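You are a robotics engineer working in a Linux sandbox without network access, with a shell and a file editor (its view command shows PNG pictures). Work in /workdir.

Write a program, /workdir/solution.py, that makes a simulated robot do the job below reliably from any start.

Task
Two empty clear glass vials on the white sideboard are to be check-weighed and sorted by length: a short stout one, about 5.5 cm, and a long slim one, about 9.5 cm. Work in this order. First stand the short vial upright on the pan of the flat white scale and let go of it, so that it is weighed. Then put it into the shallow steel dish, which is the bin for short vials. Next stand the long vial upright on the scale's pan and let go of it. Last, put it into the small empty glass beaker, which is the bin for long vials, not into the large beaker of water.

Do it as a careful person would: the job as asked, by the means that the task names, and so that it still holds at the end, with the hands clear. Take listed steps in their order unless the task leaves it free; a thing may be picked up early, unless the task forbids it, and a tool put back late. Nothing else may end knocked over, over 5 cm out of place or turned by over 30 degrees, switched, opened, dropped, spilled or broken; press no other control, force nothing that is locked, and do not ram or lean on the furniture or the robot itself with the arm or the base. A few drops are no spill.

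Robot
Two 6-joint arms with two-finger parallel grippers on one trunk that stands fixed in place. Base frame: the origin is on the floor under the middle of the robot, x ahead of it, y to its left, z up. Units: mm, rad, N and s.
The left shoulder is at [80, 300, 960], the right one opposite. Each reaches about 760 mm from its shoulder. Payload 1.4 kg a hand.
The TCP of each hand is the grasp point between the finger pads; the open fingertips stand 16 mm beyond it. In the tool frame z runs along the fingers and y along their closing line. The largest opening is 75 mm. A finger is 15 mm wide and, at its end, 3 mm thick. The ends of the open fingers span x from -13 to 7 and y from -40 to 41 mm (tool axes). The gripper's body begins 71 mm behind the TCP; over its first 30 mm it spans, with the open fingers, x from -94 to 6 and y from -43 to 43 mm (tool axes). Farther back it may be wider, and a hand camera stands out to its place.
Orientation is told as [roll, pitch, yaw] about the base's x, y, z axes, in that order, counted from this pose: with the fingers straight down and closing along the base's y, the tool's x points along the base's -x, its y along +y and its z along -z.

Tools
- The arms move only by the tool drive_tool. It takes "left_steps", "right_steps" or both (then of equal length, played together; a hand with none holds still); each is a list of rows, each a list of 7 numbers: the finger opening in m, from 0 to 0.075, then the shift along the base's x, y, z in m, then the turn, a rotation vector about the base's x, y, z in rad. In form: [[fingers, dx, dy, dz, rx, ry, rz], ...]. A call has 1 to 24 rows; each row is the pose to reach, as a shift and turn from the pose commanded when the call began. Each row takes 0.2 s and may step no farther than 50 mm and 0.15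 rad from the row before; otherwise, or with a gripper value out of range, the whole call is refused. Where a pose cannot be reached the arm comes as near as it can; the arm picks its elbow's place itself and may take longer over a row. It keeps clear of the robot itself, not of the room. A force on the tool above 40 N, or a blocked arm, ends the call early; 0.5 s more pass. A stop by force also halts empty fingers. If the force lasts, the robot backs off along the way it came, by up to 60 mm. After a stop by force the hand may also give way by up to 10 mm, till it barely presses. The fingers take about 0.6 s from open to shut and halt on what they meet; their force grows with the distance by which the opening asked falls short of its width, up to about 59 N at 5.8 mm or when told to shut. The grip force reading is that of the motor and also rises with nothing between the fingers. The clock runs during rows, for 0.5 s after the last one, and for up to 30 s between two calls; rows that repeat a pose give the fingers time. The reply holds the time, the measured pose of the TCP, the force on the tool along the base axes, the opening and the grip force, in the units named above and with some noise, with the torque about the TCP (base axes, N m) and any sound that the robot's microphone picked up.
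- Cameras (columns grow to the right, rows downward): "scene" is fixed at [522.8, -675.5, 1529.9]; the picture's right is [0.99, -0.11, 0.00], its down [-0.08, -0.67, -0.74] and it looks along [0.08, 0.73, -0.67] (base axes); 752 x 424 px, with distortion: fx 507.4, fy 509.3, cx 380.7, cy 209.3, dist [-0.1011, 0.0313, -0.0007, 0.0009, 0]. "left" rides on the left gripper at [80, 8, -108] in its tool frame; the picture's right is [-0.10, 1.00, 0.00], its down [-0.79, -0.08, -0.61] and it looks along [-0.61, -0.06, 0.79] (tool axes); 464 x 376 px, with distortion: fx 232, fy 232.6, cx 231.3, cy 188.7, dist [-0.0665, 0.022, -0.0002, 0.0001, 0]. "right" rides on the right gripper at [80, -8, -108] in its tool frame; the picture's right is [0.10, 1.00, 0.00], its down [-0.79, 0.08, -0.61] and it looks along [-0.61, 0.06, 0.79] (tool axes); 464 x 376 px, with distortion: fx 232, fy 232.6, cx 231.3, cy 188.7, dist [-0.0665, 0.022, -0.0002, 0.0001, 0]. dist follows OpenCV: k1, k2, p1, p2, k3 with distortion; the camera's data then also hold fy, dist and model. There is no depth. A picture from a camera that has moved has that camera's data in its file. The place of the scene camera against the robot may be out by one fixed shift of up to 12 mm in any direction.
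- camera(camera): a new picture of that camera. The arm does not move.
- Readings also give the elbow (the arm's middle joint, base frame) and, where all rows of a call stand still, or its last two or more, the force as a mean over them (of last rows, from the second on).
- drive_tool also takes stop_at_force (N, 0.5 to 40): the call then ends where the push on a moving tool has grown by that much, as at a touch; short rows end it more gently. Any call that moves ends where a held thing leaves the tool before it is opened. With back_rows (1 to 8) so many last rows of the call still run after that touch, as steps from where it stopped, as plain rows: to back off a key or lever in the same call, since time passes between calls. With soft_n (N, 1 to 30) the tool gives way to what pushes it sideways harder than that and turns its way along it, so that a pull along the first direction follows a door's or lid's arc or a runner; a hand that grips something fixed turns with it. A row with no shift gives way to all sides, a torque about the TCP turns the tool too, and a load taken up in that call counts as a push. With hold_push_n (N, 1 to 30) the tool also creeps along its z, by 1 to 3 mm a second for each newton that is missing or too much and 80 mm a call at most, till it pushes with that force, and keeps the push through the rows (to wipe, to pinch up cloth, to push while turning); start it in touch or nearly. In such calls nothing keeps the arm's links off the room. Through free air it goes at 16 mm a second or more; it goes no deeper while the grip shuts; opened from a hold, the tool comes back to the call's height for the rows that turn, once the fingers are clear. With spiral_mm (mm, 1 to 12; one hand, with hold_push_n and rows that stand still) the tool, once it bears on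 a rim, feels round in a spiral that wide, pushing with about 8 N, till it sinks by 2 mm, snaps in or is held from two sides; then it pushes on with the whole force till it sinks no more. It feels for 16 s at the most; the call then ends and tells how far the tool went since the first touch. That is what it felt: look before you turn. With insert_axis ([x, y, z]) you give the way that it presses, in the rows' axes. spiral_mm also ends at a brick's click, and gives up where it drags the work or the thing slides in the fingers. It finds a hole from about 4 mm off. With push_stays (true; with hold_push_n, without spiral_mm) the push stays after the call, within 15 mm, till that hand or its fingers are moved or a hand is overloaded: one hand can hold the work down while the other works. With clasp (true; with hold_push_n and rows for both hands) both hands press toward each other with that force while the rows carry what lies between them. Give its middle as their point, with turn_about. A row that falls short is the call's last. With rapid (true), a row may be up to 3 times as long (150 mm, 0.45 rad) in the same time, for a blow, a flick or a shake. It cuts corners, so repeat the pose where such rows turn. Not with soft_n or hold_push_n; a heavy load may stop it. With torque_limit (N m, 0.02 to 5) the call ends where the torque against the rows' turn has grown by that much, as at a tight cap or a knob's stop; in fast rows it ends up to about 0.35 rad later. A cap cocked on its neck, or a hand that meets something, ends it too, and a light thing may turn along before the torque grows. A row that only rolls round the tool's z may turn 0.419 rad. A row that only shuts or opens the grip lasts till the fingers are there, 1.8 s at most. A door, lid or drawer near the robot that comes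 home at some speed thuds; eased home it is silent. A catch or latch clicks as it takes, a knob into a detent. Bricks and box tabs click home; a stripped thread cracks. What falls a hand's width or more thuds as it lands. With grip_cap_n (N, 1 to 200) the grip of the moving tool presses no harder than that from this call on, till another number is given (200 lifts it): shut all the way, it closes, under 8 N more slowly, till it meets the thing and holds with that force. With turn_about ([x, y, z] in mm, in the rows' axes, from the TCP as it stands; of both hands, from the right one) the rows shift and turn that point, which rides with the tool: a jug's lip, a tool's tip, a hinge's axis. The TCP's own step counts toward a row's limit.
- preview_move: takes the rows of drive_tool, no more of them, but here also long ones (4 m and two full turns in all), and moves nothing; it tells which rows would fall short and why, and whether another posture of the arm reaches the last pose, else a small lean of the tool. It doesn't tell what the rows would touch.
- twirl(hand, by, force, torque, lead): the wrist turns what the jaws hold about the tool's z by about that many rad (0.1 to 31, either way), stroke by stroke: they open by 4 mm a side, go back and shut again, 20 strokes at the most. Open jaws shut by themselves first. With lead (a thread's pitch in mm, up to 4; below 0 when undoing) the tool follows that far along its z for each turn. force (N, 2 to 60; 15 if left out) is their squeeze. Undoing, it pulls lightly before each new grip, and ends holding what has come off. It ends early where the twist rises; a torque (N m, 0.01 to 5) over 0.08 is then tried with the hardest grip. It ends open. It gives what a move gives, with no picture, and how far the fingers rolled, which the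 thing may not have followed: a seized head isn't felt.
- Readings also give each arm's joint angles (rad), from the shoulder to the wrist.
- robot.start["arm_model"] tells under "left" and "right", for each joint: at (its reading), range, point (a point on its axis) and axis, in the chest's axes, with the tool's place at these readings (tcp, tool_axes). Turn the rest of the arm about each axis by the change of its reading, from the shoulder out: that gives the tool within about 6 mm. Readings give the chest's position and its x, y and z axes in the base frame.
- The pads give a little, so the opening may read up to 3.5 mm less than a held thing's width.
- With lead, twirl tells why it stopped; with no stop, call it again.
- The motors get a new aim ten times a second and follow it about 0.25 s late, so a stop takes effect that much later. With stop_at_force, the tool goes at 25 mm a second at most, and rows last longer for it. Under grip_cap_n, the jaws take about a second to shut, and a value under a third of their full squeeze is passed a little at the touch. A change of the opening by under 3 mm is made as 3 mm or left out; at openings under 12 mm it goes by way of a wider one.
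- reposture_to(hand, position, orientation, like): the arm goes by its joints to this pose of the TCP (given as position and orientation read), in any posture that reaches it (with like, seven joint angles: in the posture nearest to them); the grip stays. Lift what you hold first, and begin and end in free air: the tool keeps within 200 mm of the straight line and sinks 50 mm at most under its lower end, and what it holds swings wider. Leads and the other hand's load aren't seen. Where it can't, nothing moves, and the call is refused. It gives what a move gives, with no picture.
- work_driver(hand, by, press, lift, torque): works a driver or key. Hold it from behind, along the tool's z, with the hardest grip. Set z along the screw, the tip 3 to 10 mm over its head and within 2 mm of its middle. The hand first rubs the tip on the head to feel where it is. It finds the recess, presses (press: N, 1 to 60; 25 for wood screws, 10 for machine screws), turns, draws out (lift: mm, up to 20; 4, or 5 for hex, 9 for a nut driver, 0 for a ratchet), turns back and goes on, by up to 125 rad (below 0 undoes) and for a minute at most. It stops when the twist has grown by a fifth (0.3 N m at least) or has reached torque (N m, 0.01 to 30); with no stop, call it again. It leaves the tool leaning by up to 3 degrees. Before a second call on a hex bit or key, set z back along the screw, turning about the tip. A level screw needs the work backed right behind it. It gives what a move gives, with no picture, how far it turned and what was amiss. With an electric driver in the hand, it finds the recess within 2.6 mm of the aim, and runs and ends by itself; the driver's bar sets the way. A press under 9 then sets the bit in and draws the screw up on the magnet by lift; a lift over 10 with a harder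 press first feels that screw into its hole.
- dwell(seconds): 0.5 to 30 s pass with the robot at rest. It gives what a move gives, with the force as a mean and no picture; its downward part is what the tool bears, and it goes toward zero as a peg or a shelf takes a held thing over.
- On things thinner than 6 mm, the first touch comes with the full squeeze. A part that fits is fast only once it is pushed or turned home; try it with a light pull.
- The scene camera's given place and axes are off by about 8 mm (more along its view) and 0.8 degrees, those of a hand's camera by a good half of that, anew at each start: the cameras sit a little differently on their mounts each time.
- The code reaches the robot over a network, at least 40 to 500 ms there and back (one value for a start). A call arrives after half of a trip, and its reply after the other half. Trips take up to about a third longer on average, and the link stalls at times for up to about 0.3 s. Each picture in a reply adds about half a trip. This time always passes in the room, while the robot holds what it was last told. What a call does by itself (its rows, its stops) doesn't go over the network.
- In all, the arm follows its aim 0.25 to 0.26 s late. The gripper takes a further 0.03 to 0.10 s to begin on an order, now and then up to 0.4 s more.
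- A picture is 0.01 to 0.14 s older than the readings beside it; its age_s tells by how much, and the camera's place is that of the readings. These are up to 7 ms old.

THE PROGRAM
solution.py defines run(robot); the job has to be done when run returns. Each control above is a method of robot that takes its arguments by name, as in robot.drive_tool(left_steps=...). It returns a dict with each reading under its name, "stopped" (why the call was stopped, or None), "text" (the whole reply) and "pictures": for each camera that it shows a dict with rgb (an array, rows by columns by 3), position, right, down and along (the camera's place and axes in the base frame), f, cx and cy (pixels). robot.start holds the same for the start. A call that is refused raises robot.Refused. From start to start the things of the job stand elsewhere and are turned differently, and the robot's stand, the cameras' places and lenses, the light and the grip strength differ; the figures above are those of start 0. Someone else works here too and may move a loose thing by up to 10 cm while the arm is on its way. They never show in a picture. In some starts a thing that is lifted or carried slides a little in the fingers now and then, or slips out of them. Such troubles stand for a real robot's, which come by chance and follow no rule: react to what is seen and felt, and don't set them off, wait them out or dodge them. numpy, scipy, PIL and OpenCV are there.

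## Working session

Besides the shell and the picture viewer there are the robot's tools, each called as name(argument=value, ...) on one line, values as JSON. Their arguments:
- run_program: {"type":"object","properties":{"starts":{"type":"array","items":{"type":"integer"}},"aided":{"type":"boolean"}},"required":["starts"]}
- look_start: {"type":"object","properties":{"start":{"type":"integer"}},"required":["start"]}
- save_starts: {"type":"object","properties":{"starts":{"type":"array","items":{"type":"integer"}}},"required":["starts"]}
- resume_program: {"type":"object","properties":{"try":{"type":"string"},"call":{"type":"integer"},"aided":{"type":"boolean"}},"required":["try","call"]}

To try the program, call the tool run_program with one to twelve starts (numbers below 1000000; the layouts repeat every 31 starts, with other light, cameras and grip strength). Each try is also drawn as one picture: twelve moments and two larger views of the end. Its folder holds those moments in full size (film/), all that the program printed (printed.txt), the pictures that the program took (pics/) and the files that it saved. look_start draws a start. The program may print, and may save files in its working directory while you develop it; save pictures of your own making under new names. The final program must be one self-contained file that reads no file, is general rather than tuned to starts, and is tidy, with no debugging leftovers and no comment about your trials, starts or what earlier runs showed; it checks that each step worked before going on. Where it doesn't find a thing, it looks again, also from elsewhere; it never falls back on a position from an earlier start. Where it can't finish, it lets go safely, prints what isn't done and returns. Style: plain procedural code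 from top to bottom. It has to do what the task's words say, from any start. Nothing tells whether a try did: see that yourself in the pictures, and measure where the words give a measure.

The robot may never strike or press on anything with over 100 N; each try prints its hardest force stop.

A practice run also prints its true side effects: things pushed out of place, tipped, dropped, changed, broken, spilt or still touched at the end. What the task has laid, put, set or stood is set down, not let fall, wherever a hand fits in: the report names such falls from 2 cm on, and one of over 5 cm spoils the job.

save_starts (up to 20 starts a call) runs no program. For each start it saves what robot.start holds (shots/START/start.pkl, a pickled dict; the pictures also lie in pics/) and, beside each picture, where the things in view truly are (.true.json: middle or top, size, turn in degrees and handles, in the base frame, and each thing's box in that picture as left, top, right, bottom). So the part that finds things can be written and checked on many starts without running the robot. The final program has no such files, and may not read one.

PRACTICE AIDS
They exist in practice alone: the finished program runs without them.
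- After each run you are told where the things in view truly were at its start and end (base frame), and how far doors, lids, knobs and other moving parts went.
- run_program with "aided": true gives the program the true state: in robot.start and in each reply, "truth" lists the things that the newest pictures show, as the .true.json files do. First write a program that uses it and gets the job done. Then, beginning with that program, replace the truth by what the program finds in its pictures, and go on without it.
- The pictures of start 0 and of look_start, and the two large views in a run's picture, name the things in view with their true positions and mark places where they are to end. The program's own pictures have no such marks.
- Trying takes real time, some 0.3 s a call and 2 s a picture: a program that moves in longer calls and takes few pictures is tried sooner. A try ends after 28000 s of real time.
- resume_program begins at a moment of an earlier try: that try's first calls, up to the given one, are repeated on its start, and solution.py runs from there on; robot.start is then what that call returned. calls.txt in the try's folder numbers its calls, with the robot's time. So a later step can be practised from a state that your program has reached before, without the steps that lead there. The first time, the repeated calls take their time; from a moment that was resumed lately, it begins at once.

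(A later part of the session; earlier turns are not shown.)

```bash
cd /workdir; wc -l src/*.py; ls; ls runs | tail -20
```

```text
   62 src/00_head.py
  184 src/10_arm.py
   82 src/20_cam.py
  359 src/30_find.py
  113 src/35_cal.py
  384 src/40_plan.py
  419 src/50_job.py
 1603 total
dev
pics
runs
shots
solution.py
src
start0
020_start56
020_start57
020_start64
020_start65
021_start66
021_start67
021_start68
021_start69
021_start70
021_start71
021_start72
021_start73
021_start74
021_start75
021_start76
021_start77
022_start64
023_start57
024_start64
025_start57
```

```bash
cd /workdir; cat src/50_job.py
```

```text
# ---------------------------------------------------------------- looking round

def park(job, hand):
    goal = raised_pose(hand, -10 * DEG, 340, 1020, 23 * DEG)
    if np.linalg.norm(true_pose(job, hand)[0] - goal[0]) > 25:
        travel(job, hand, goal)


def survey(job, hand, turn=0):
    """Views of the sideboard from high up, the first one with the fingers wide open."""
    views = []
    for opening, inward, radius, height, pitch in ((WIDE_OPEN, 4, 370, 1090, 23), (3, 30, 370, 1090, 23),
                                                   (3, 16, 420, 1040, 16)):
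        job.arms[hand].opening = opening
        poses = [raised_pose(hand, (inward + turn) * DEG, radius, height, (pitch + more) * DEG)
                 for more in (0, 4, 8, 12)]
        travel(job, hand, max(poses, key=lambda pose: min(solve(job, hand, *pose)[1], 12)))
        views.append(look(job, hand))
    park(job, hand)
    return views


def take_stock(job):
    """Calibrate the arms and find the things on the sideboard.  Gives the names of those that are missing."""
    first = {hand: make_view(job, hand, job.robot.start["pictures"][hand]) for hand in HANDS}
    for hand in HANDS:
        move(job, hand, [(true_pose(job, hand)[0] + [-20, 0, 70], tool_axes(0.1, 0.0))], 40)
        park(job, hand)
    views = []
    for turn in (0, 9, -9):
        for hand in HANDS:
            views += survey(job, hand, turn)
            job.arms[hand].mount = calibrate_mount([first[hand], views[-3]])
        job.things = {}
        if calibrate(job, views):
            views = [placed(view, view.arm.offsets) for view in views]
            for name in list(SHAPES)[1:]:
                find(job, views, name)
        missing = {name for step in STEPS for name in step} - job.things.keys()
        if not missing:
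            break
    return missing


def look_down_on(job, hand, name, yaw, farther=0):
    """A view of a thing from close by and above, taken along a yaw."""
    x, y, turn = job.things[name]
    if name in VIALS:
        point, distance = foot_of(job, name) + VIALS[name].length / 2 * UP, 220
    else:
        point, distance = np.r_[x, y, (TABLE_Z + SHAPES[name][3]) / 2] - 50 * (name == "scale") * heading(turn), 240
    travel(job, hand, viewpoint(job, hand, point, yaw, distance + farther, 42 * DEG))
    return look(job, hand)


def spot(job, hand, name):
    """Fix a thing's place from close by; if it is gone, look from elsewhere.  Tells whether it was found."""
    known = job.things[name]
    for attempt, veer in enumerate(np.array([0, 20, -20, 0, 20]) * DEG):
        last = job.things[name]
        if relocate(job, [look_down_on(job, hand, name, bearing(arm_foot(hand), last) + veer)], name):
            if np.linalg.norm((job.things[name] - last)[:2]) < 20:
                return True
        elif attempt % 2:
            park(job, hand)
            views = [view for each in HANDS if not job.arms[each].held for view in survey(job, each, 4 * attempt)]
            find(job, views, name)
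    job.things[name] = known
    return False


def look_for(job, hand, name, farther, reach):
    """Seek a vial from two sides within a reach of its place.  Gives how clear it is, and how far from there."""
    last, step = job.things[name] * [1, 1, 0], reach / 30
    views = [look_down_on(job, hand, name, bearing(arm_foot(hand), last) + veer * DEG, farther) for veer in (-25, 25)]
    score = find_vial(job, views, name, last + grid(spread(reach, step), spread(reach, step), [0]), step)
    return score, np.linalg.norm((job.things[name] - last)[:2])


def examine(job, hand, name):
    """After a mishap, find a vial again, standing or lying.  Tells whether it was found.

    A faint or distant find gets a closer look.  If that shows nothing, an overview gives the next place to try.
    """
    offsets, overview = grid(spread(180, 4), spread(180, 4), [0]), []
    around = job.things[name] * [1, 1, 0] + offsets[np.linalg.norm(offsets, axis=1) < 180]
    for _ in range(4):
        score, distance = look_for(job, hand, name, 70, 120)
        if score > looks(name).sure and distance < 60:
            return True
        score, distance = look_for(job, hand, name, -40, 60)
        if score > (0.13 if distance < 25 else looks(name).sure):
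            return True
        park(job, hand)
        overview = overview or survey(job, "left") + survey(job, "right")
        find_vial(job, overview, name, around, 4)
        around = around[np.linalg.norm((around - job.things[name])[:, :2], axis=1) > 50]
    return False


# ---------------------------------------------------------------- taking a vial

def back_off(job, hand, stance):
    """Open the fingers, first only a little, then take the hand up and back."""
    arm = job.arms[hand]
    arm.held = None
    set_fingers(job, hand, min(stance[5], max(job.reading[hand + "_grip_width"], 20) + 10))
    arm.opening = stance[5]
    position, axes = true_pose(job, hand)
    above = position + (LIFT if stance[5] > 40 else 42) * UP
    for _ in range(3):
        if move(job, hand, [(above, axes), (above - STAND_OFF * heading(stance[4]), axes)], 15):
            break


def close_on(job, hand, name, foot, up):
    """Shut the fingers on a vial and lift it.  Gives how it is held, or None if they did not meet it."""
    width = set_fingers(job, hand, 0, 3, grip_cap_n=GRIP_FORCE)
    if job.reading["stopped"] or not VIALS[name].width - 1.6 < width < 2 * VIALS[name].width:
        return None
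    position, axes = true_pose(job, hand)
    held = SimpleNamespace(name=name, hand=hand, width=width, pitch=np.arctan2(-up @ axes[:, 0], -up @ axes[:, 2]),
                           foot=(foot - position) @ axes * [1, 0, 1], shoulder=VIALS[name].shoulder)
    held.first_foot = held.foot @ upright_in_tool(held.pitch)
    held.shoulder = measure_shoulder(job, held, look(job, hand), 6) - held.first_foot
    job.arms[hand].held, job.lying = held, set()
    del job.things[name]
    move(job, hand, [(position + LIFT * UP, axes)], 12)
    return held


def take(job, plan, faintest):
    """Take a standing vial.  Gives how it is held, or None if that did not work.

    The hand gives up on its way in where the vial shows less clearly than 'faintest'.
    """
    hand, name, stance, arm = plan.hand, plan.name, plan.stance, job.arms[plan.hand]
    arm.opening = stance[5]
    position, axes = stance_pose(stance, plan.pitch, plan.foot)
    if not travel(job, hand, (position + way_back(stance), axes), 30):
        return None
    for between_fingers in (False, True):
        aside, score = sight(job, look(job, hand), name)
        if score < faintest:
            if between_fingers:
                back_off(job, hand, stance)
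            return None
        if score > looks(name).sure:
            position, job.things[name] = position + aside, job.things[name] + aside
        if np.linalg.norm(position - true_pose(job, hand)[0]) > 3:
            move(job, hand, [(position, axes)], 15)
    if np.linalg.norm(settle(job, hand, position)) > 9 or not close_on(job, hand, name, foot_of(job, name), UP):
        back_off(job, hand, stance)
    return arm.held


# ---------------------------------------------------------------- setting a vial down

def held_foot(job, held):
    position, axes = true_pose(job, held.hand)
    return position + axes @ held.foot


def update_grip(job, held):
    """Measure how far the vial has slid down in the fingers."""
    up = upright_in_tool(held.pitch)
    height = measure_shoulder(job, held, look(job, held.hand), 30) - held.shoulder
    held.foot = held.foot + (height - held.foot @ up) * up


def update_lean(job, held, view):
    """Measure from the side how the vial has turned in the fingers, taking its middle to have stayed."""
    middle = held.foot + VIALS[held.name].length / 2 * upright_in_tool(held.pitch)
    held.pitch = measure_lean(job, held, view)
    held.foot = middle - VIALS[held.name].length / 2 * upright_in_tool(held.pitch)


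def bin_moved(job, view, target):
    """Whether a bin has left its place, in a view from the side that tells its distance only roughly.

    A bin that does not show at all is taken to have moved the first time, and to be hidden after that.
    """
    last = job.things[target]
    if not relocate(job, [view], target):
        job.missed.append(target)
        return job.missed.count(target) == 1
    along, across, _ = (job.things[target] - last) * [1, 1, 0] @ spin(bearing(view.eye, last) * UP)
    if abs(along) > 12 + 0.07 * np.linalg.norm((last - view.eye)[:2]) or abs(across) > 15:
        return True
    job.things[target] = last
    return False


def hover(job, held, target):
    """Bring the vial above its target while the other hand watches from the side.  Gives the stance there."""
    hand, watcher = held.hand, OTHER[held.hand]
    job.arms[watcher].opening = 3
    for _ in range(5):
        stance, cost = plan_setting(job, held, target)
        if cost > IMPOSSIBLE and target != "scale":
            return None
        position, axes = stance_pose(stance, held.pitch, held.foot)
        if not travel(job, hand, (position + way_out(stance, target), axes), 20):
            return None
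        point = (held_foot(job, held) + stance[:3]) / 2 + 15 * UP
        travel(job, watcher, viewpoint(job, watcher, point, stance[4] + SIDE[hand] * 80 * DEG, 220, 24 * DEG))
        beside = look(job, watcher)
        if lost_hold(job, hand):
            return None
        pitch, foot = held.pitch, held.foot
        update_grip(job, held)
        update_lean(job, held, beside)
        if target != "scale" and bin_moved(job, beside, target):
            park(job, watcher)
            return None
        slide = (held.foot - foot) @ upright_in_tool(pitch)
        if abs(held.pitch - pitch) < 0.35 * VIALS[held.name].tipping and abs(slide) < 8:
            return stance
    return None


def feel_down(job, hand, position, axes):
    """Lower the tool to a pose and on in small steps, until the vial bears on what is under it."""
    move(job, hand, [(position + 7 * UP, axes)], 10)
    heights = [true_pose(job, hand)[0][2]]
    while len(heights) < 16 and not lost_hold(job, hand):
        nudge(job, hand, -3 * UP)
        heights.append(true_pose(job, hand)[0][2])
        steps = int(np.interp(heights[-1] - position[2], [-3, 9], [2, 4]))
        if len(heights) > steps and heights[-1 - steps] - heights[-1] < 0.6 * steps:
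            return True
    return False


def lower_into_beaker(job, hand, stance, position, axes):
    """Take the vial's foot through the beaker's mouth and on down.  Tells whether nothing was in its way."""
    at_rim = position + (BEAKER_RIM_Z - stance[2]) / way_up(stance)[2] * way_up(stance)
    for goal in (at_rim + 9 * way_up(stance), at_rim - 16 * way_up(stance), position + UP):
        move(job, hand, [(goal, axes)], 10)
        if lost_hold(job, hand) or settle(job, hand, goal)[2] < -7:
            return False
    return True


def set_down(job, held, target):
    """Set the held vial down at a target and let go of it.  Tells whether that was done."""
    hand = held.hand
    for attempts_left in (2, 1, 0):
        stance = hover(job, held, target)
        if stance is None:
            return False
        position, axes = stance_pose(stance, held.pitch, held.foot)
        if target == "beaker":
            down = lower_into_beaker(job, hand, stance, position, axes)
        else:
            down = feel_down(job, hand, position, axes)
        if lost_hold(job, hand):
            return False
        if down and target == "scale" and attempts_left:
            lean = measure_lean(job, held, look(job, OTHER[hand])) - held.pitch
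            down = abs(stance[3] - lean) < 0.6 * VIALS[held.name].tipping
        if down:
            job.things[held.name] = held_foot(job, held) * [1, 1, 0]
            back_off(job, hand, stance)
            return True
        move(job, hand, [(position + way_out(stance, target), axes)], 12)
    return False


def let_go(job, held):
    """Lower the vial onto what is under it, open the hand and note where the vial has to be sought."""
    (position, axes), foot = true_pose(job, held.hand), held_foot(job, held)
    if not lost_hold(job, held.hand):
        feel_down(job, held.hand, position + (floor_at(job, foot) + VIALS[held.name].width / 2 - foot[2]) * UP, axes)
    job.things[held.name] = position * [1, 1, 0]
    back_off(job, held.hand, level_stance(axes))


def level_stance(axes):
    """A stance that faces like the tool, for backing off from a vial that may be lying."""
    return np.r_[np.zeros(4), np.arctan2(-axes[0, 1], axes[1, 1]), 40]


def come_over(job, hand, name, position, axes):
    """Hold the tool above its pose at a lying vial and fix the vial's place from there.

    Gives the view, or None where the vial does not show.
    """
    park(job, OTHER[hand])
    if not travel(job, hand, (position + 60 * UP, axes), 25):
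        return None
    view = look(job, hand)
    aside, score = sight_lying(job, view, name)
    if score > looks(name).sure:
        job.things[name] = job.things[name] + aside
    return view if score > 0.12 else None


def rake(job, name):
    """Push a lying vial with the fingertips to where it can be taken.  Tells whether there is a way to do so."""
    plan, place = plan_raking(job, name), job.things[name]
    if plan.hand is None:
        return False
    job.arms[plan.hand].opening = 3
    if come_over(job, plan.hand, name, plan.position, plan.axes):
        start = plan.position + job.things[name] - place
        for goal in (start + 35 * UP, start):
            move(job, plan.hand, [(goal, plan.axes)], 12)
            settle(job, plan.hand, goal)
        end = start + plan.shift * (1 + RAKE_GAP / np.linalg.norm(plan.shift))
        move(job, plan.hand, [(end, plan.axes)], 8)
        move(job, plan.hand, [(end + 60 * UP, plan.axes)], 15)
        job.things[name] = job.things[name] + plan.shift
    return True


def stand_up(job, name, doubt=True):
    """Stand a lying vial on the scale or, if no hand can upend it there, bring it to where one can.

    Which end is its neck shows well only from right above.  Tells whether a hand can reach the vial at all.
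    """
    hand, grip, upending = plan_lying(job, name)
    if hand is None:
        return rake(job, name)
    job.arms[hand].opening = grip[3]
    view = come_over(job, hand, name, *lying_pose(job, name, job.things[name], grip))
    if not view:
        return True
    position, axes = lying_pose(job, name, job.things[name], grip)
    up = np.cos(np.pi * round(grip[0] / np.pi)) * heading(job.things[name][2] + grip[0])
    if upending and doubt and toward_neck([view], name, np.r_[job.things[name][:2], position[2] - 4], up) @ up < 0:
        job.things[name] = job.things[name] + [0, 0, np.pi]
        return stand_up(job, name, doubt=False)
    move(job, hand, [(position + 35 * UP, axes)], 15)
    settle(job, hand, position + 35 * UP)
    feel_down(job, hand, position, axes)
    on_floor = true_pose(job, hand)[0][2] < position[2] + 11
    held = on_floor and close_on(job, hand, name, position - 4 * UP - grip[2] * up, up)
    if not held:
        back_off(job, hand, level_stance(axes))
    elif upending and not lost_hold(job, hand) and set_down(job, held, "scale"):
        park(job, hand)
    else:
        if not upending and not lost_hold(job, hand):
            position, axes = plan_laying(job, hand, name, np.r_[np.pi * round(grip[0] / np.pi), grip[1:]])
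            travel(job, hand, (position + LIFT * UP, axes), 20)
        let_go(job, held)
    return True


# ---------------------------------------------------------------- the job

def is_at(job, hand, name, target):
    """Look whether a vial stands on the scale, or is in its bin."""
    if target != "scale":
        return in_bin(job, look_down_on(job, hand, target, bearing(arm_foot(hand), job.things[target])), name, target)
    job.robot.dwell(seconds=1.5)
    if sight(job, look(job, hand), name)[1] > looks(name).sure:
        return True
    return examine(job, hand, name) and name not in job.lying and floor_at(job, job.things[name]) == PAN_Z


def transfer(job, name, target):
    """Take a vial to a target and check that it is there; try again where that fails."""
    rate_pan(job, name)
    for attempt in range(12):
        hand = plan_transfer(job, name, target, HANDS).hand
        park(job, OTHER[hand])
        job.arms[hand].opening = 3
        if not spot(job, hand, target):
            return False
        if attempt and target != "scale" and in_bin(job, look(job, hand), name, target):
            return True
        if (attempt or not spot(job, hand, name)) and not examine(job, hand, name):
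            return False
        if target == "dish" and floor_at(job, job.things[name]) == DISH_FLOOR_Z:
            return True
        if name in job.lying:
            if not stand_up(job, name):
                return False
            continue
        plan = plan_transfer(job, name, target, [hand])
        if plan.cost > IMPOSSIBLE:
            plan = plan_transfer(job, name, "scale", HANDS)
            hand = plan.hand
            park(job, OTHER[hand])
        held = take(job, plan, 0.08 if attempt else 0.16) if plan.cost < IMPOSSIBLE else None
        if not held:
            continue
        if not lost_hold(job, hand):
            update_grip(job, held)
            if set_down(job, held, plan.target):
                if plan.target == target and is_at(job, hand, name, target):
                    return True
                continue
        if lost_hold(job, hand) or not set_down(job, held, "scale"):
            let_go(job, held)
    return False


def run(robot):
    job = SimpleNamespace(robot=robot, reading=robot.start, arms={}, front=FRONT_NEAREST, things={}, lying=set(),
                          missed=[], onward={})
    for hand in HANDS:
        job.arms[hand] = SimpleNamespace(hand=hand, first_joints=read_joints(job, hand), offsets=JOINT_SAG,
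                                         mount=np.zeros(3), aim=read_pose(job, hand), way=np.zeros(6),
                                         opening=WIDE_OPEN, held=None)
    missing = take_stock(job)
    steps = list(STEPS)
    while steps and not missing and transfer(job, *steps[0]):
        steps.pop(0)
    for hand in HANDS:
        park(job, hand)
    if missing:
        print("Not found:", ", ".join(sorted(missing)))
    for name, target in steps:
        print(f"Not done: {name} to the {target}")
    if not steps:
        print("Done: both vials are weighed and sorted.")
```

```bash
cd /workdir; cat src/40_plan.py
```

```text
# ---------------------------------------------------------------- planning

def prisms(job, skip=()):
    """What stands in the room, in rows of x, y, yaw, half length, half width, rounding, top, hollow."""
    rows = [[job.front + TABLE_DEPTH / 2, 0, 0, TABLE_DEPTH / 2, 2000, 0, TABLE_Z, 0],
            [job.front + TABLE_DEPTH + 505, 0, 0, 500, 2000, 0, 3000, 0]]
    for name in job.things:
        if name not in skip:
            rows.append([*prism_of(job, name), name == "dish"])
            if name in VIALS:
                rows[-1][6] += foot_of(job, name)[2] - TABLE_Z
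    return np.array(rows, float)


def outline_gap(points, prism):
    """Level distance from points to a prism's outline, below 0 inside."""
    x, y, yaw, half_length, half_width, rounding = prism[:6]
    dx, dy = points[..., 0] - x, points[..., 1] - y
    along = abs(dx * np.cos(yaw) + dy * np.sin(yaw)) - half_length
    across = abs(dy * np.cos(yaw) - dx * np.sin(yaw)) - half_width
    return (np.hypot(np.maximum(along, 0), np.maximum(across, 0))
            + np.minimum(np.maximum(along, across), 0) - rounding)


def clearance(positions, axes, spheres, room):
    """The least distance from spheres that ride on the tool to the room, for each pose."""
    points = np.float32(positions[..., None, :] + spheres[..., :3] @ np.swapaxes(axes, -1, -2))
    least = np.inf
    for prism in np.float32(room):
        level, above = outline_gap(points, prism), points[..., 2] - prism[6]
        if prism[7]:
            level = abs(level + 1.5) - 1.5
        gap = np.hypot(np.maximum(level, 0), np.maximum(above, 0)) + np.minimum(np.maximum(level, above), 0)
        least = np.minimum(least, (gap - spheres[..., 3]).min(-1))
    return least


def hand_spheres(hand, opening):
    """The fingers, the way that their tips close along, the gripper's body and the camera as spheres.

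    A row holds x, y and z in the tool's axes, and the radius.
    """
    finger = np.array([[0, 2, 9, 7], [-5, 4, -12, 12], [-10, 6, -35, 17], [-15, 8, -58, 21], [-48, 4, -60, 18]])
    finger = np.vstack([finger + [0, opening / 2, 0, 0], [0, opening / 4 + 2, 9, 7]])
    body = [*grid([-20, -70], [-20, 20], [-88], [28]), [-43, 0, -130, 36], [-43, 0, -175, 44]]
    camera = [[88, 8 * SIDE[hand], -118, 18], [55, 6 * SIDE[hand], -120, 10], [20, 3 * SIDE[hand], -120, 12]]
    return np.vstack([finger, finger * [1, -1, 1, 1], body, camera])


def upright_in_tool(pitch):
    return np.stack([-np.sin(pitch), np.zeros(np.shape(pitch)), -np.cos(pitch)], -1)


def vial_spheres(held):
    heights = np.linspace(8, VIALS[held.name].length - 8, 5)
    return np.c_[held.foot + heights[:, None] * upright_in_tool(held.pitch), np.full(5, 14.0)]


def strain(gap, reach):
    """A cost that grows as a pose runs short of room or of reach; over IMPOSSIBLE where it has none."""
    return ((np.maximum(20 - gap, 0) / 5) ** 2 + (np.maximum(32 - reach, 0) / 7) ** 2
            + (np.maximum(10 - reach, 0) / 2) ** 2 + IMPOSSIBLE * (np.maximum(3 - gap, 0) + np.maximum(2 - reach, 0)))


def other_hand(job, hand):
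    """A prism round the other hand."""
    position, axes = true_pose(job, OTHER[hand])
    yaw = np.arctan2(axes[1, 1], axes[0, 1]) - np.pi / 2
    return [*(position - 130 * heading(yaw))[:2], yaw, 100, 0, 55, position[2] + 250, 0]


def pose_strain(job, hand, positions, axes, opening, skip=()):
    gap = clearance(positions, axes, hand_spheres(hand, opening), prisms(job, skip))
    return strain(gap, solve(job, hand, positions, axes)[1])


def pulled_in(job, hand, position, axes, margin=10):
    """The pose, drawn toward the shoulder until it is well in reach."""
    inward = -heading(bearing(arm_foot(hand), position))
    for _ in range(40):
        if solve(job, hand, position, axes)[1] > margin:
            break
        position = position + 4 * inward
    return position, axes


def moving_spheres(job, hand):
    arm = job.arms[hand]
    spheres = hand_spheres(hand, arm.held.width if arm.held else arm.opening)
    return np.vstack([spheres, vial_spheres(arm.held)]) if arm.held else spheres


def lost_hold(job, hand):
    """Whether a vial that the hand should hold has left its fingers."""
    held = job.arms[hand].held
    return bool(held) and job.reading[hand + "_grip_width"] < VIALS[held.name].width - 5


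def routes_between(job, hand, start, goal):
    """Lists of poses that lead to a goal at several heights, in straight lines or by even turns of the joints."""
    arm, lowest, routes = job.arms[hand], min(start[0][2], goal[0][2]), []
    for level in np.arange(lowest, max(lowest + 1, 1080), 20):
        for backs in ((0, 0), (40, 40), (-50, 0))[:3 if arm.held else 2]:
            vias = [pulled_in(job, hand, np.r_[position[:2], max(level, position[2])]
                              - back * heading(bearing(arm_foot(hand), position)), axes)
                    for (position, axes), back in zip((start, goal), backs)]
            rise, fall = ([via] * int(np.linalg.norm(via[0] - end[0]) > 8) for via, end in zip(vias, (start, goal)))
            routes.append(rise + fall + [goal])
            if np.linalg.norm(turn_between(start[1], goal[1])) > 70 * DEG:
                turns = np.linspace(*(solve(job, hand, *via)[0] for via in vias), 10)[1:-1]
                routes.append(rise + [corrected_pose(arm, joints, arm.offsets) for joints in turns] + fall + [goal])
    return routes


def travel(job, hand, goal, step=40.0):
    """Go to a pose by the shortest way that leaves room, then tell whether the tool got there.

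    A vial is kept away from the sideboard's front edge.
    """
    spheres, room = moving_spheres(job, hand), np.vstack([prisms(job), other_hand(job, hand)])

    def cost(route):
        positions, axes = between([true_pose(job, hand)] + route, 10)
        reach = solve(job, hand, positions, axes)[1]
        gap = clearance(positions, axes, spheres, room)
        brink = np.maximum(job.front + 75 - positions[:, 0], 0) * bool(job.arms[hand].held)
        return (np.maximum(24 - gap, 0) ** 2 / 20 + 20 * np.maximum(3 - reach, 0) + (brink / 30) ** 2 + 1).sum()

    for _ in range(3):
        route = min(routes_between(job, hand, true_pose(job, hand), goal), key=cost)
        if move(job, hand, route, step) or lost_hold(job, hand):
            break
    return np.linalg.norm(true_pose(job, hand)[0] - goal[0]) < 25 and not lost_hold(job, hand)


def viewpoint(job, hand, point, yaw, distance, slope):
    """A free pose near the wished one that looks down on a point, with no clutter before or behind it."""
    options = grid(distance + np.arange(0, 261, 20), slope + spread(12 * DEG, 4 * DEG),
                   yaw + spread(40 * DEG, 8 * DEG), np.array([17, 22, 27]) * DEG)
    far, down, facing, below = options.T
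    axes = tool_axes(CAMERA_LEVEL - down + below, facing)
    eyes = point + far[:, None] * (np.sin(down)[:, None] * UP - np.cos(down)[:, None] * heading(facing))
    positions = eyes - axes @ [80, 8 * SIDE[hand], -108]
    gaps = clearance(positions, axes, moving_spheres(job, hand), np.vstack([prisms(job), other_hand(job, hand)]))
    cost = strain(gaps - 10, solve(job, hand, positions, axes)[1])
    cost += (((options - [distance, slope, yaw, 22 * DEG]) / [50, 8 * DEG, 15 * DEG, 6 * DEG]) ** 2).sum(1)
    sight_lines = point + (spread(200, 25)[:, None, None] / far[:, None]) * (point - eyes)
    for name in job.things.keys() & CLUTTER:
        prism = prism_of(job, name)
        gap = np.hypot(np.maximum(outline_gap(sight_lines, prism), 0), np.maximum(sight_lines[..., 2] - prism[6], 0))
        cost += (np.maximum(30 - gap.min(0), 0) / 13) ** 2
    return positions[cost.argmin()], axes[cost.argmin()]


def raised_pose(hand, inward, radius, height, pitch):
    """A pose high up in front of the shoulder, swung toward the other arm by an angle."""
    yaw = -SIDE[hand] * inward
    return arm_foot(hand) + radius * heading(yaw) + height * UP, tool_axes(pitch, yaw)


def stances(job, hand, target, name):
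    """Ways to stand a hand by a vial's foot at a target, in rows of x, y, z, lean, yaw, opening and cost."""
    x, y, yaw = job.things[target]
    offsets, slack, leans, drops, openings = np.zeros((1, 2)), 1, [0], [0], [NARROW_OPEN, WIDE_OPEN]
    if target == "scale":
        centre, offsets, slack = np.r_[x, y, PAN_Z] + PAN_AHEAD * heading(yaw), grid(spread(36, 18), spread(40, 20)), 22
        leans = np.array([0, -0.25, -0.5]) * VIALS[name].tipping
    elif target == "dish":
        centre, offsets, slack = np.r_[x, y, DISH_FLOOR_Z], grid(spread(36, 18), spread(16, 16)), 18
        leans = np.array([0, -5, -10]) * DEG
    elif target == "beaker":
        centre, leans, drops, openings = np.r_[x, y, BEAKER_FLOOR_Z], np.arange(-8, 21, 4) * DEG, range(0, 31, 3), [34]
    else:
        centre = foot_of(job, name)
    rows = []
    veers = spread(40 * DEG, 10 * DEG)
    for index, lean, drop, veer, opening in grid(range(len(offsets)), leans, drops, veers, openings):
        offset = offsets[int(index)]
        foot = centre + offset[0] * heading(yaw) + offset[1] * heading(yaw + np.pi / 2) + drop * UP
        facing = bearing(arm_foot(hand), foot) + veer
        if target == "beaker":
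            foot = foot + (30 - drop / 2) * np.tan(lean) * heading(facing)
        cost = (offset @ offset / slack ** 2 + (lean / ((2 if target == "scale" else 5) * DEG)) ** 2 + (drop / 5) ** 2
                + (veer / (25 * DEG)) ** 2 + (opening < WIDE_OPEN) * (1 if target == name else -0.5))
        rows.append([*foot, lean, facing, opening, cost])
    return np.array(rows)


def stance_pose(stance, pitch, foot_in_tool):
    axes = tool_axes(pitch + stance[..., 3], stance[..., 4])
    return stance[..., :3] - (axes @ foot_in_tool[..., None])[..., 0], axes


def way_up(stance):
    """The direction of a vial's axis in a stance."""
    return np.cos(stance[..., 3:4]) * UP - np.sin(stance[..., 3:4]) * heading(stance[..., 4])


def way_back(stance):
    """From a vial to where the open hand stands clear of it and sees it between the fingers."""
    return -STAND_OFF * heading(stance[..., 4]) + LIFT * UP


def way_out(stance, target):
    """From a stance to where the vial hangs clear above its target."""
    rise = LIFT + (BEAKER_RIM_Z - stance[..., 2:3] if target == "beaker" else 0)
    return rise * way_up(stance)


def stance_costs(job, hand, target, name, pitches, feet_in_tool):
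    """The stances at a target, and what each costs for each of the ways to hold the vial."""
    table = stances(job, hand, target, name)
    costs = np.zeros((len(table), len(pitches)))
    for opening in np.unique(table[:, 5]):
        rows = table[:, 5] == opening
        stance = table[rows, None]
        position, axes = stance_pose(stance, pitches, feet_in_tool)
        shifts, skip = [0, way_out(stance, target)], [name, "beaker"]
        if target != "beaker":
            shifts, skip = shifts + [way_back(stance) / 2, way_back(stance)], [name]
        costs[rows] = stance[..., 6] + np.max(
            [pose_strain(job, hand, position + shift, axes, opening, skip) for shift in shifts], 0)
        if target == "beaker":
            costs[rows] += IMPOSSIBLE * np.maximum(BEAKER_RIM_Z + 9.5 - position[..., 2], 0)
    return table, costs


def holds(name):
    """The ways to hold a vial: the tool's pitches, the vial's foot in the tool's axes and how ill each is liked."""
    grips = VIALS[name].grips
    pitches, heights = grid(np.arange(38, 71, 4) * DEG, grips).T
    liking = ((pitches / DEG - 44) / 14) ** 2 + (heights - grips[0]) / 4
    return pitches, -heights[:, None] * upright_in_tool(pitches), liking


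def rate_pan(job, name):
    """Note for spots on the pan how hard it is to take a vial from there to its bin."""
    pitches, feet, _ = holds(name)
    job.onward = {}
    for hand in HANDS:
        table, taking = stance_costs(job, hand, "scale", name, pitches, feet)
        total = (taking + stance_costs(job, hand, dict(STEPS)[name], name, pitches, feet)[1].min(0)).min(1)
        for stance, cost in zip(table, total):
            job.onward[tuple(stance[:2])] = min(cost, job.onward.get(tuple(stance[:2]), np.inf))


def onward_costs(job, target, table):
    """For stances at a target, how hard it is to go on from there to the vial's bin."""
    spots, costs = np.array(list(job.onward)), np.array(list(job.onward.values()))
    return (target == "scale") * costs[np.linalg.norm(table[:, None, :2] - spots, axis=2).argmin(1)]


def plan_transfer(job, name, target, hands):
    """The hand, stance, pitch and grip height that best suit both taking a vial and its target."""
    pitches, feet, liking = holds(name)
    plans = []
    for hand in hands:
        table, taking = stance_costs(job, hand, name, name, pitches, feet)
        there, setting = stance_costs(job, hand, target, name, pitches, feet)
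        total = taking.min(0) + (setting + onward_costs(job, target, there)[:, None]).min(0) + liking
        best = total.argmin()
        plans.append(SimpleNamespace(cost=total[best], name=name, target=target, hand=hand, pitch=pitches[best],
                                     foot=feet[best], stance=table[taking[:, best].argmin()]))
    return min(plans, key=lambda plan: plan.cost)


def plan_setting(job, held, target):
    """The best stance at a target for a vial as it sits in the fingers, and its cost."""
    table, costs = stance_costs(job, held.hand, target, held.name, np.array([held.pitch]), held.foot[None])
    best = (costs[:, 0] + np.minimum(onward_costs(job, target, table), 30)).argmin()
    return table[best], costs[best, 0]


def lying_grips(name, upending):
    """Ways to take a lying vial, in rows of the tool's yaw from the vial's, its pitch, grip height, opening and cost.

    Only a hand that leans over the vial's neck can turn it upright.
    """
    vial = VIALS[name]
    if upending:
        table = grid([0], np.arange(-38, -17, 4) * DEG, vial.grips, [WIDE_OPEN])
        return np.c_[table, (table[:, 2] - vial.grips[0]) / 4]
    askew, about, pitches, shares, openings = grid(spread(50 * DEG, 10 * DEG), [0, np.pi], np.arange(-16, 53, 4) * DEG,
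                                                   np.arange(0.1, 1, 0.15), [NARROW_OPEN - 6, WIDE_OPEN]).T
    leeway = openings / 2 * np.cos(askew) - 7.5 * abs(np.sin(askew)) - vial.width / 2
    costs = ((askew / (10 * DEG)) ** 2 + (pitches / (30 * DEG)) ** 2 + (9 * (shares - 0.55)) ** 2
             + (np.maximum(16 - leeway, 0) / 2) ** 2)
    return np.c_[askew + about, pitches, shares * vial.shoulder, openings, costs][leeway > 6]


def lying_pose(job, name, place, grip):
    """The tool's pose(s) with the fingertips on the floor on both sides of a lying vial."""
    position = place * [1, 1, 0] + (grip[..., 2:3] - VIALS[name].length / 2) * heading(place[..., 2])
    return (position + (floor_at(job, place)[..., None] + 14) * UP,
            tool_axes(grip[..., 1], place[..., 2] + grip[..., 0]))


def lying_costs(job, hand, name, places, grips):
    """What it costs a hand to be at a lying vial, for each of many places and ways to take it."""
    costs, room = np.zeros((len(places), len(grips))), prisms(job, [name])
    for opening in np.unique(grips[:, 3]):
        rows = grips[:, 3] == opening
        position, axes = lying_pose(job, name, places[:, None], grips[rows])
        spheres = np.vstack([hand_spheres(hand, opening), [*WRIST_IN_TOOL, 85]])
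        for raised in (position, position + 60 * UP):
            gap = np.minimum(clearance(raised, axes, spheres[spheres[:, 2] < -20], room),
                             clearance(raised + 10 * UP, axes, spheres[spheres[:, 2] >= -20], room))
            costs[:, rows] = np.maximum(costs[:, rows], strain(gap, solve(job, hand, raised, axes)[1]))
    return costs + grips[:, 4]


def upending_costs(job, hand, name, places):
    """The same for taking it so that it can be stood on the scale."""
    grips = lying_grips(name, True)
    upright = grips[:, 1] + np.pi / 2
    setting = stance_costs(job, hand, "scale", name, upright, -grips[:, 2:3] * upright_in_tool(upright))[1].min(0)
    return lying_costs(job, hand, name, places, grips) + setting / 2


def plan_lying(job, name):
    """The hand (None if neither reaches it) and the grip for a lying vial, and whether they can upend it."""
    places = job.things[name][None]
    costs = np.array([upending_costs(job, hand, name, places)[0] for hand in HANDS])
    upending = costs.min() < 45
    grips = lying_grips(name, upending)
    if not upending:
        costs = np.array([lying_costs(job, hand, name, places, grips)[0] for hand in HANDS])
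    return HANDS[costs.min(1).argmin()] if costs.min() < IMPOSSIBLE else None, grips[costs.min(0).argmin()], upending


def plan_laying(job, hand, name, grip):
    """The tool's pose that lays a vial on a free place near the front edge, from where it can be upended."""
    half = VIALS[name].length / 2
    places = grid(job.front + np.arange(30, 111, 20), spread(480, 30), np.arange(0, 360, 15) * DEG)
    free = places[:, 0] - half * abs(np.cos(places[:, 2])) > job.front + 20
    for other in job.things.keys() - {name}:
        free &= outline_gap(places, prism_of(job, other)) > half + 15
    places = places[free]
    costs = lying_costs(job, hand, name, places, grip[None])[:, 0]
    costs += np.min([upending_costs(job, each, name, places).min(1) for each in HANDS], 0)
    return lying_pose(job, name, places[costs.argmin()], grip)


def free_pushes(job, name):
    """The shifts along and across a lying vial that take it no nearer to another thing, the panel or the front edge."""
    vial, place = VIALS[name], job.things[name]
    ways = heading(place[2] + grid([0, 65, 90, 115], [0, 180]).sum(1) * DEG)
    shifts = np.vstack([length * ways for length in (25, 50, 80, 110)])
    body = place * [1, 1, 0] + np.linspace(-0.5, 0.5, 5)[:, None] * vial.length * heading(place[2])
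    swept = body + np.linspace(0, 1, 7)[:, None, None] * shifts[:, None, None]
    free = swept[:, -1, :, 0].min(1) > job.front + 40
    for other in job.things.keys() - {name}:
        gaps = outline_gap(swept, prism_of(job, other))
        if other == "scale" and floor_at(job, place) == PAN_Z:
            free &= ~on_panel(job, swept[:, 1:, 2]).any(1)
        elif other == "dish" and floor_at(job, place) == DISH_FLOOR_Z:
            free &= gaps[:, -1].max(1) < -vial.width / 2
        else:
            free &= (gaps > np.minimum(gaps[:, :1] - 4, vial.width / 2)).all((1, 2))
    return shifts[free]


def plan_raking(job, name):
    """The hand, its pose beside a lying vial, and the shift that pushes the vial to where it is easier to take."""
    vial, place, shifts = VIALS[name], job.things[name], np.vstack([np.zeros(3), free_pushes(job, name)])
    taking = np.min([lying_costs(job, hand, name, place + shifts, lying_grips(name, False)).min(1) for hand in HANDS], 0)
    useful = taking < 0.8 * taking[0]
    pitches, veers = grid(np.arange(20, 65, 4) * DEG, spread(45 * DEG, 15 * DEG)).T
    best = SimpleNamespace(hand=None, cost=np.inf)
    for shift, cost in zip(shifts[useful], taking[useful]):
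        way = shift / np.linalg.norm(shift)
        extent = 0.5 / np.max(abs(way @ spin(place[2] * UP))[:2] / [vial.length, vial.width])
        tip = foot_of(job, name) - (extent + RAKE_GAP) * way + (vial.width - 10) * UP
        tip[2] = max(tip[2], floor_at(job, tip) + 5)
        for hand in HANDS:
            axes = tool_axes(pitches, bearing(arm_foot(hand), tip) + veers)
            positions = tip - axes @ FINGERTIP
            strains = np.max([pose_strain(job, hand, positions + part, axes, 3, [name])
                              for part in (50 * UP, 0, shift / 2, shift)], 0)
            total = strains.min() + cost / 4 + np.linalg.norm(shift) / 25 + extent / 5
            if strains.min() < IMPOSSIBLE and total < best.cost:
                best = SimpleNamespace(hand=hand, cost=total, position=positions[strains.argmin()],
                                       axes=axes[strains.argmin()], shift=shift)
    return best
```

resume_program(try="020_start64", call=64, aided=true)

```text
start 64: the program ran to its end; ended at 365 s after 113 calls; force stops 0; side effects: none; picture: runs/026_start64/film.png
truly, at the start (base frame, mm): short glass vial middle [650.0, 92.0, 827.0], turned -12.0 degrees; kitchen scale pan top [648.0, -20.0, 818.0], turned -90.0 degrees; return dish top [616.0, 253.0, 804.0], turned 83.0 degrees; slim glass vial middle [513.0, -245.0, 847.0], turned -162.0 degrees; small beaker middle [613.0, -157.0, 836.0], turned 65.0 degrees; steel dish middle [616.0, 253.0, 811.0], turned 83.0 degrees; kitchen scale tare button middle [544.0, -75.0, 819.0], slid to -0.0 (shut 0.0, open 2.0); citrus stock bottle middle [680.0, -340.0, 862.0], turned -90.0 degrees; stock bottle cap middle [680.0, -340.0, 918.0], turned -90.0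 degrees; cleaner lid middle [646.0, 450.0, 918.0], turned to -0.0 degrees (shut 0.0, open 105.0); ultrasonic cleaner middle [650.0, 450.0, 857.0], turned -90.0 degrees; amber stock bottle middle [680.0, -440.0, 862.0], turned -90.0 degrees; stock bottle cap middle [680.0, -440.0, 918.0], turned -90.0 degrees; kitchen scale middle [630.0, -20.0, 809.0], turned -90.0 degrees; large beaker middle [600.0, 640.0, 862.0], turned -90.0 degrees; top sideboard drawer middle [612.0, 50.0, 630.0], slid to 0.0 (shut 0.0, open 308.0)
truly, at the end (base frame, mm): short glass vial middle [619.0, -17.0, 845.0], turned 77.0 degrees; kitchen scale pan top [648.0, -20.0, 818.0], turned -90.0 degrees; return dish top [616.0, 253.0, 804.0], turned 83.0 degrees; slim glass vial middle [513.0, -245.0, 847.0], turned -162.0 degrees; small beaker middle [613.0, -157.0, 836.0], turned 65.0 degrees; kitchen scale middle [630.0, -20.0, 809.0], turned -90.0 degrees; kitchen scale tare button middle [544.0, -75.0, 819.0], slid to -0.0 (shut 0.0, open 2.0); top sideboard drawer middle [612.0, 50.0, 630.0], slid to 0.0 (shut 0.0, open 308.0); stock bottle cap middle [680.0, -340.0, 918.0], turned -90.0 degrees; steel dish middle [616.0, 253.0, 811.0], turned 83.0 degrees; citrus stock bottle middle [680.0, -340.0, 862.0], turned -90.0 degrees; stock bottle cap middle [680.0, -440.0, 918.0], turned -90.0 degrees; amber stock bottle middle [680.0, -440.0, 862.0], turned -90.0 degrees; cleaner plug middle [888.0, 260.0, 950.0], turned -90.0 degrees; ultrasonic cleaner cord middle [830.0, 317.0, 824.0]
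truly, parts that move: kitchen scale tare button slides from 0 (shut) to 2 (open) mm: -0 at the start, -0 to -0 on the way, -0 at the end; cleaner lid turns from 0 (shut) to 105 (open) degrees: -0 at the start, -0 to -0 on the way, -0 at the end; top sideboard drawer slides from 0 (shut) to 308 (open) mm: 0 at the start, 0 to 0 on the way, 0 at the end; cleaner start button slides from 0 (shut) to 2 (open) mm: -0 at the start, -0 to -0 on the way, -0 at the end
result True
```

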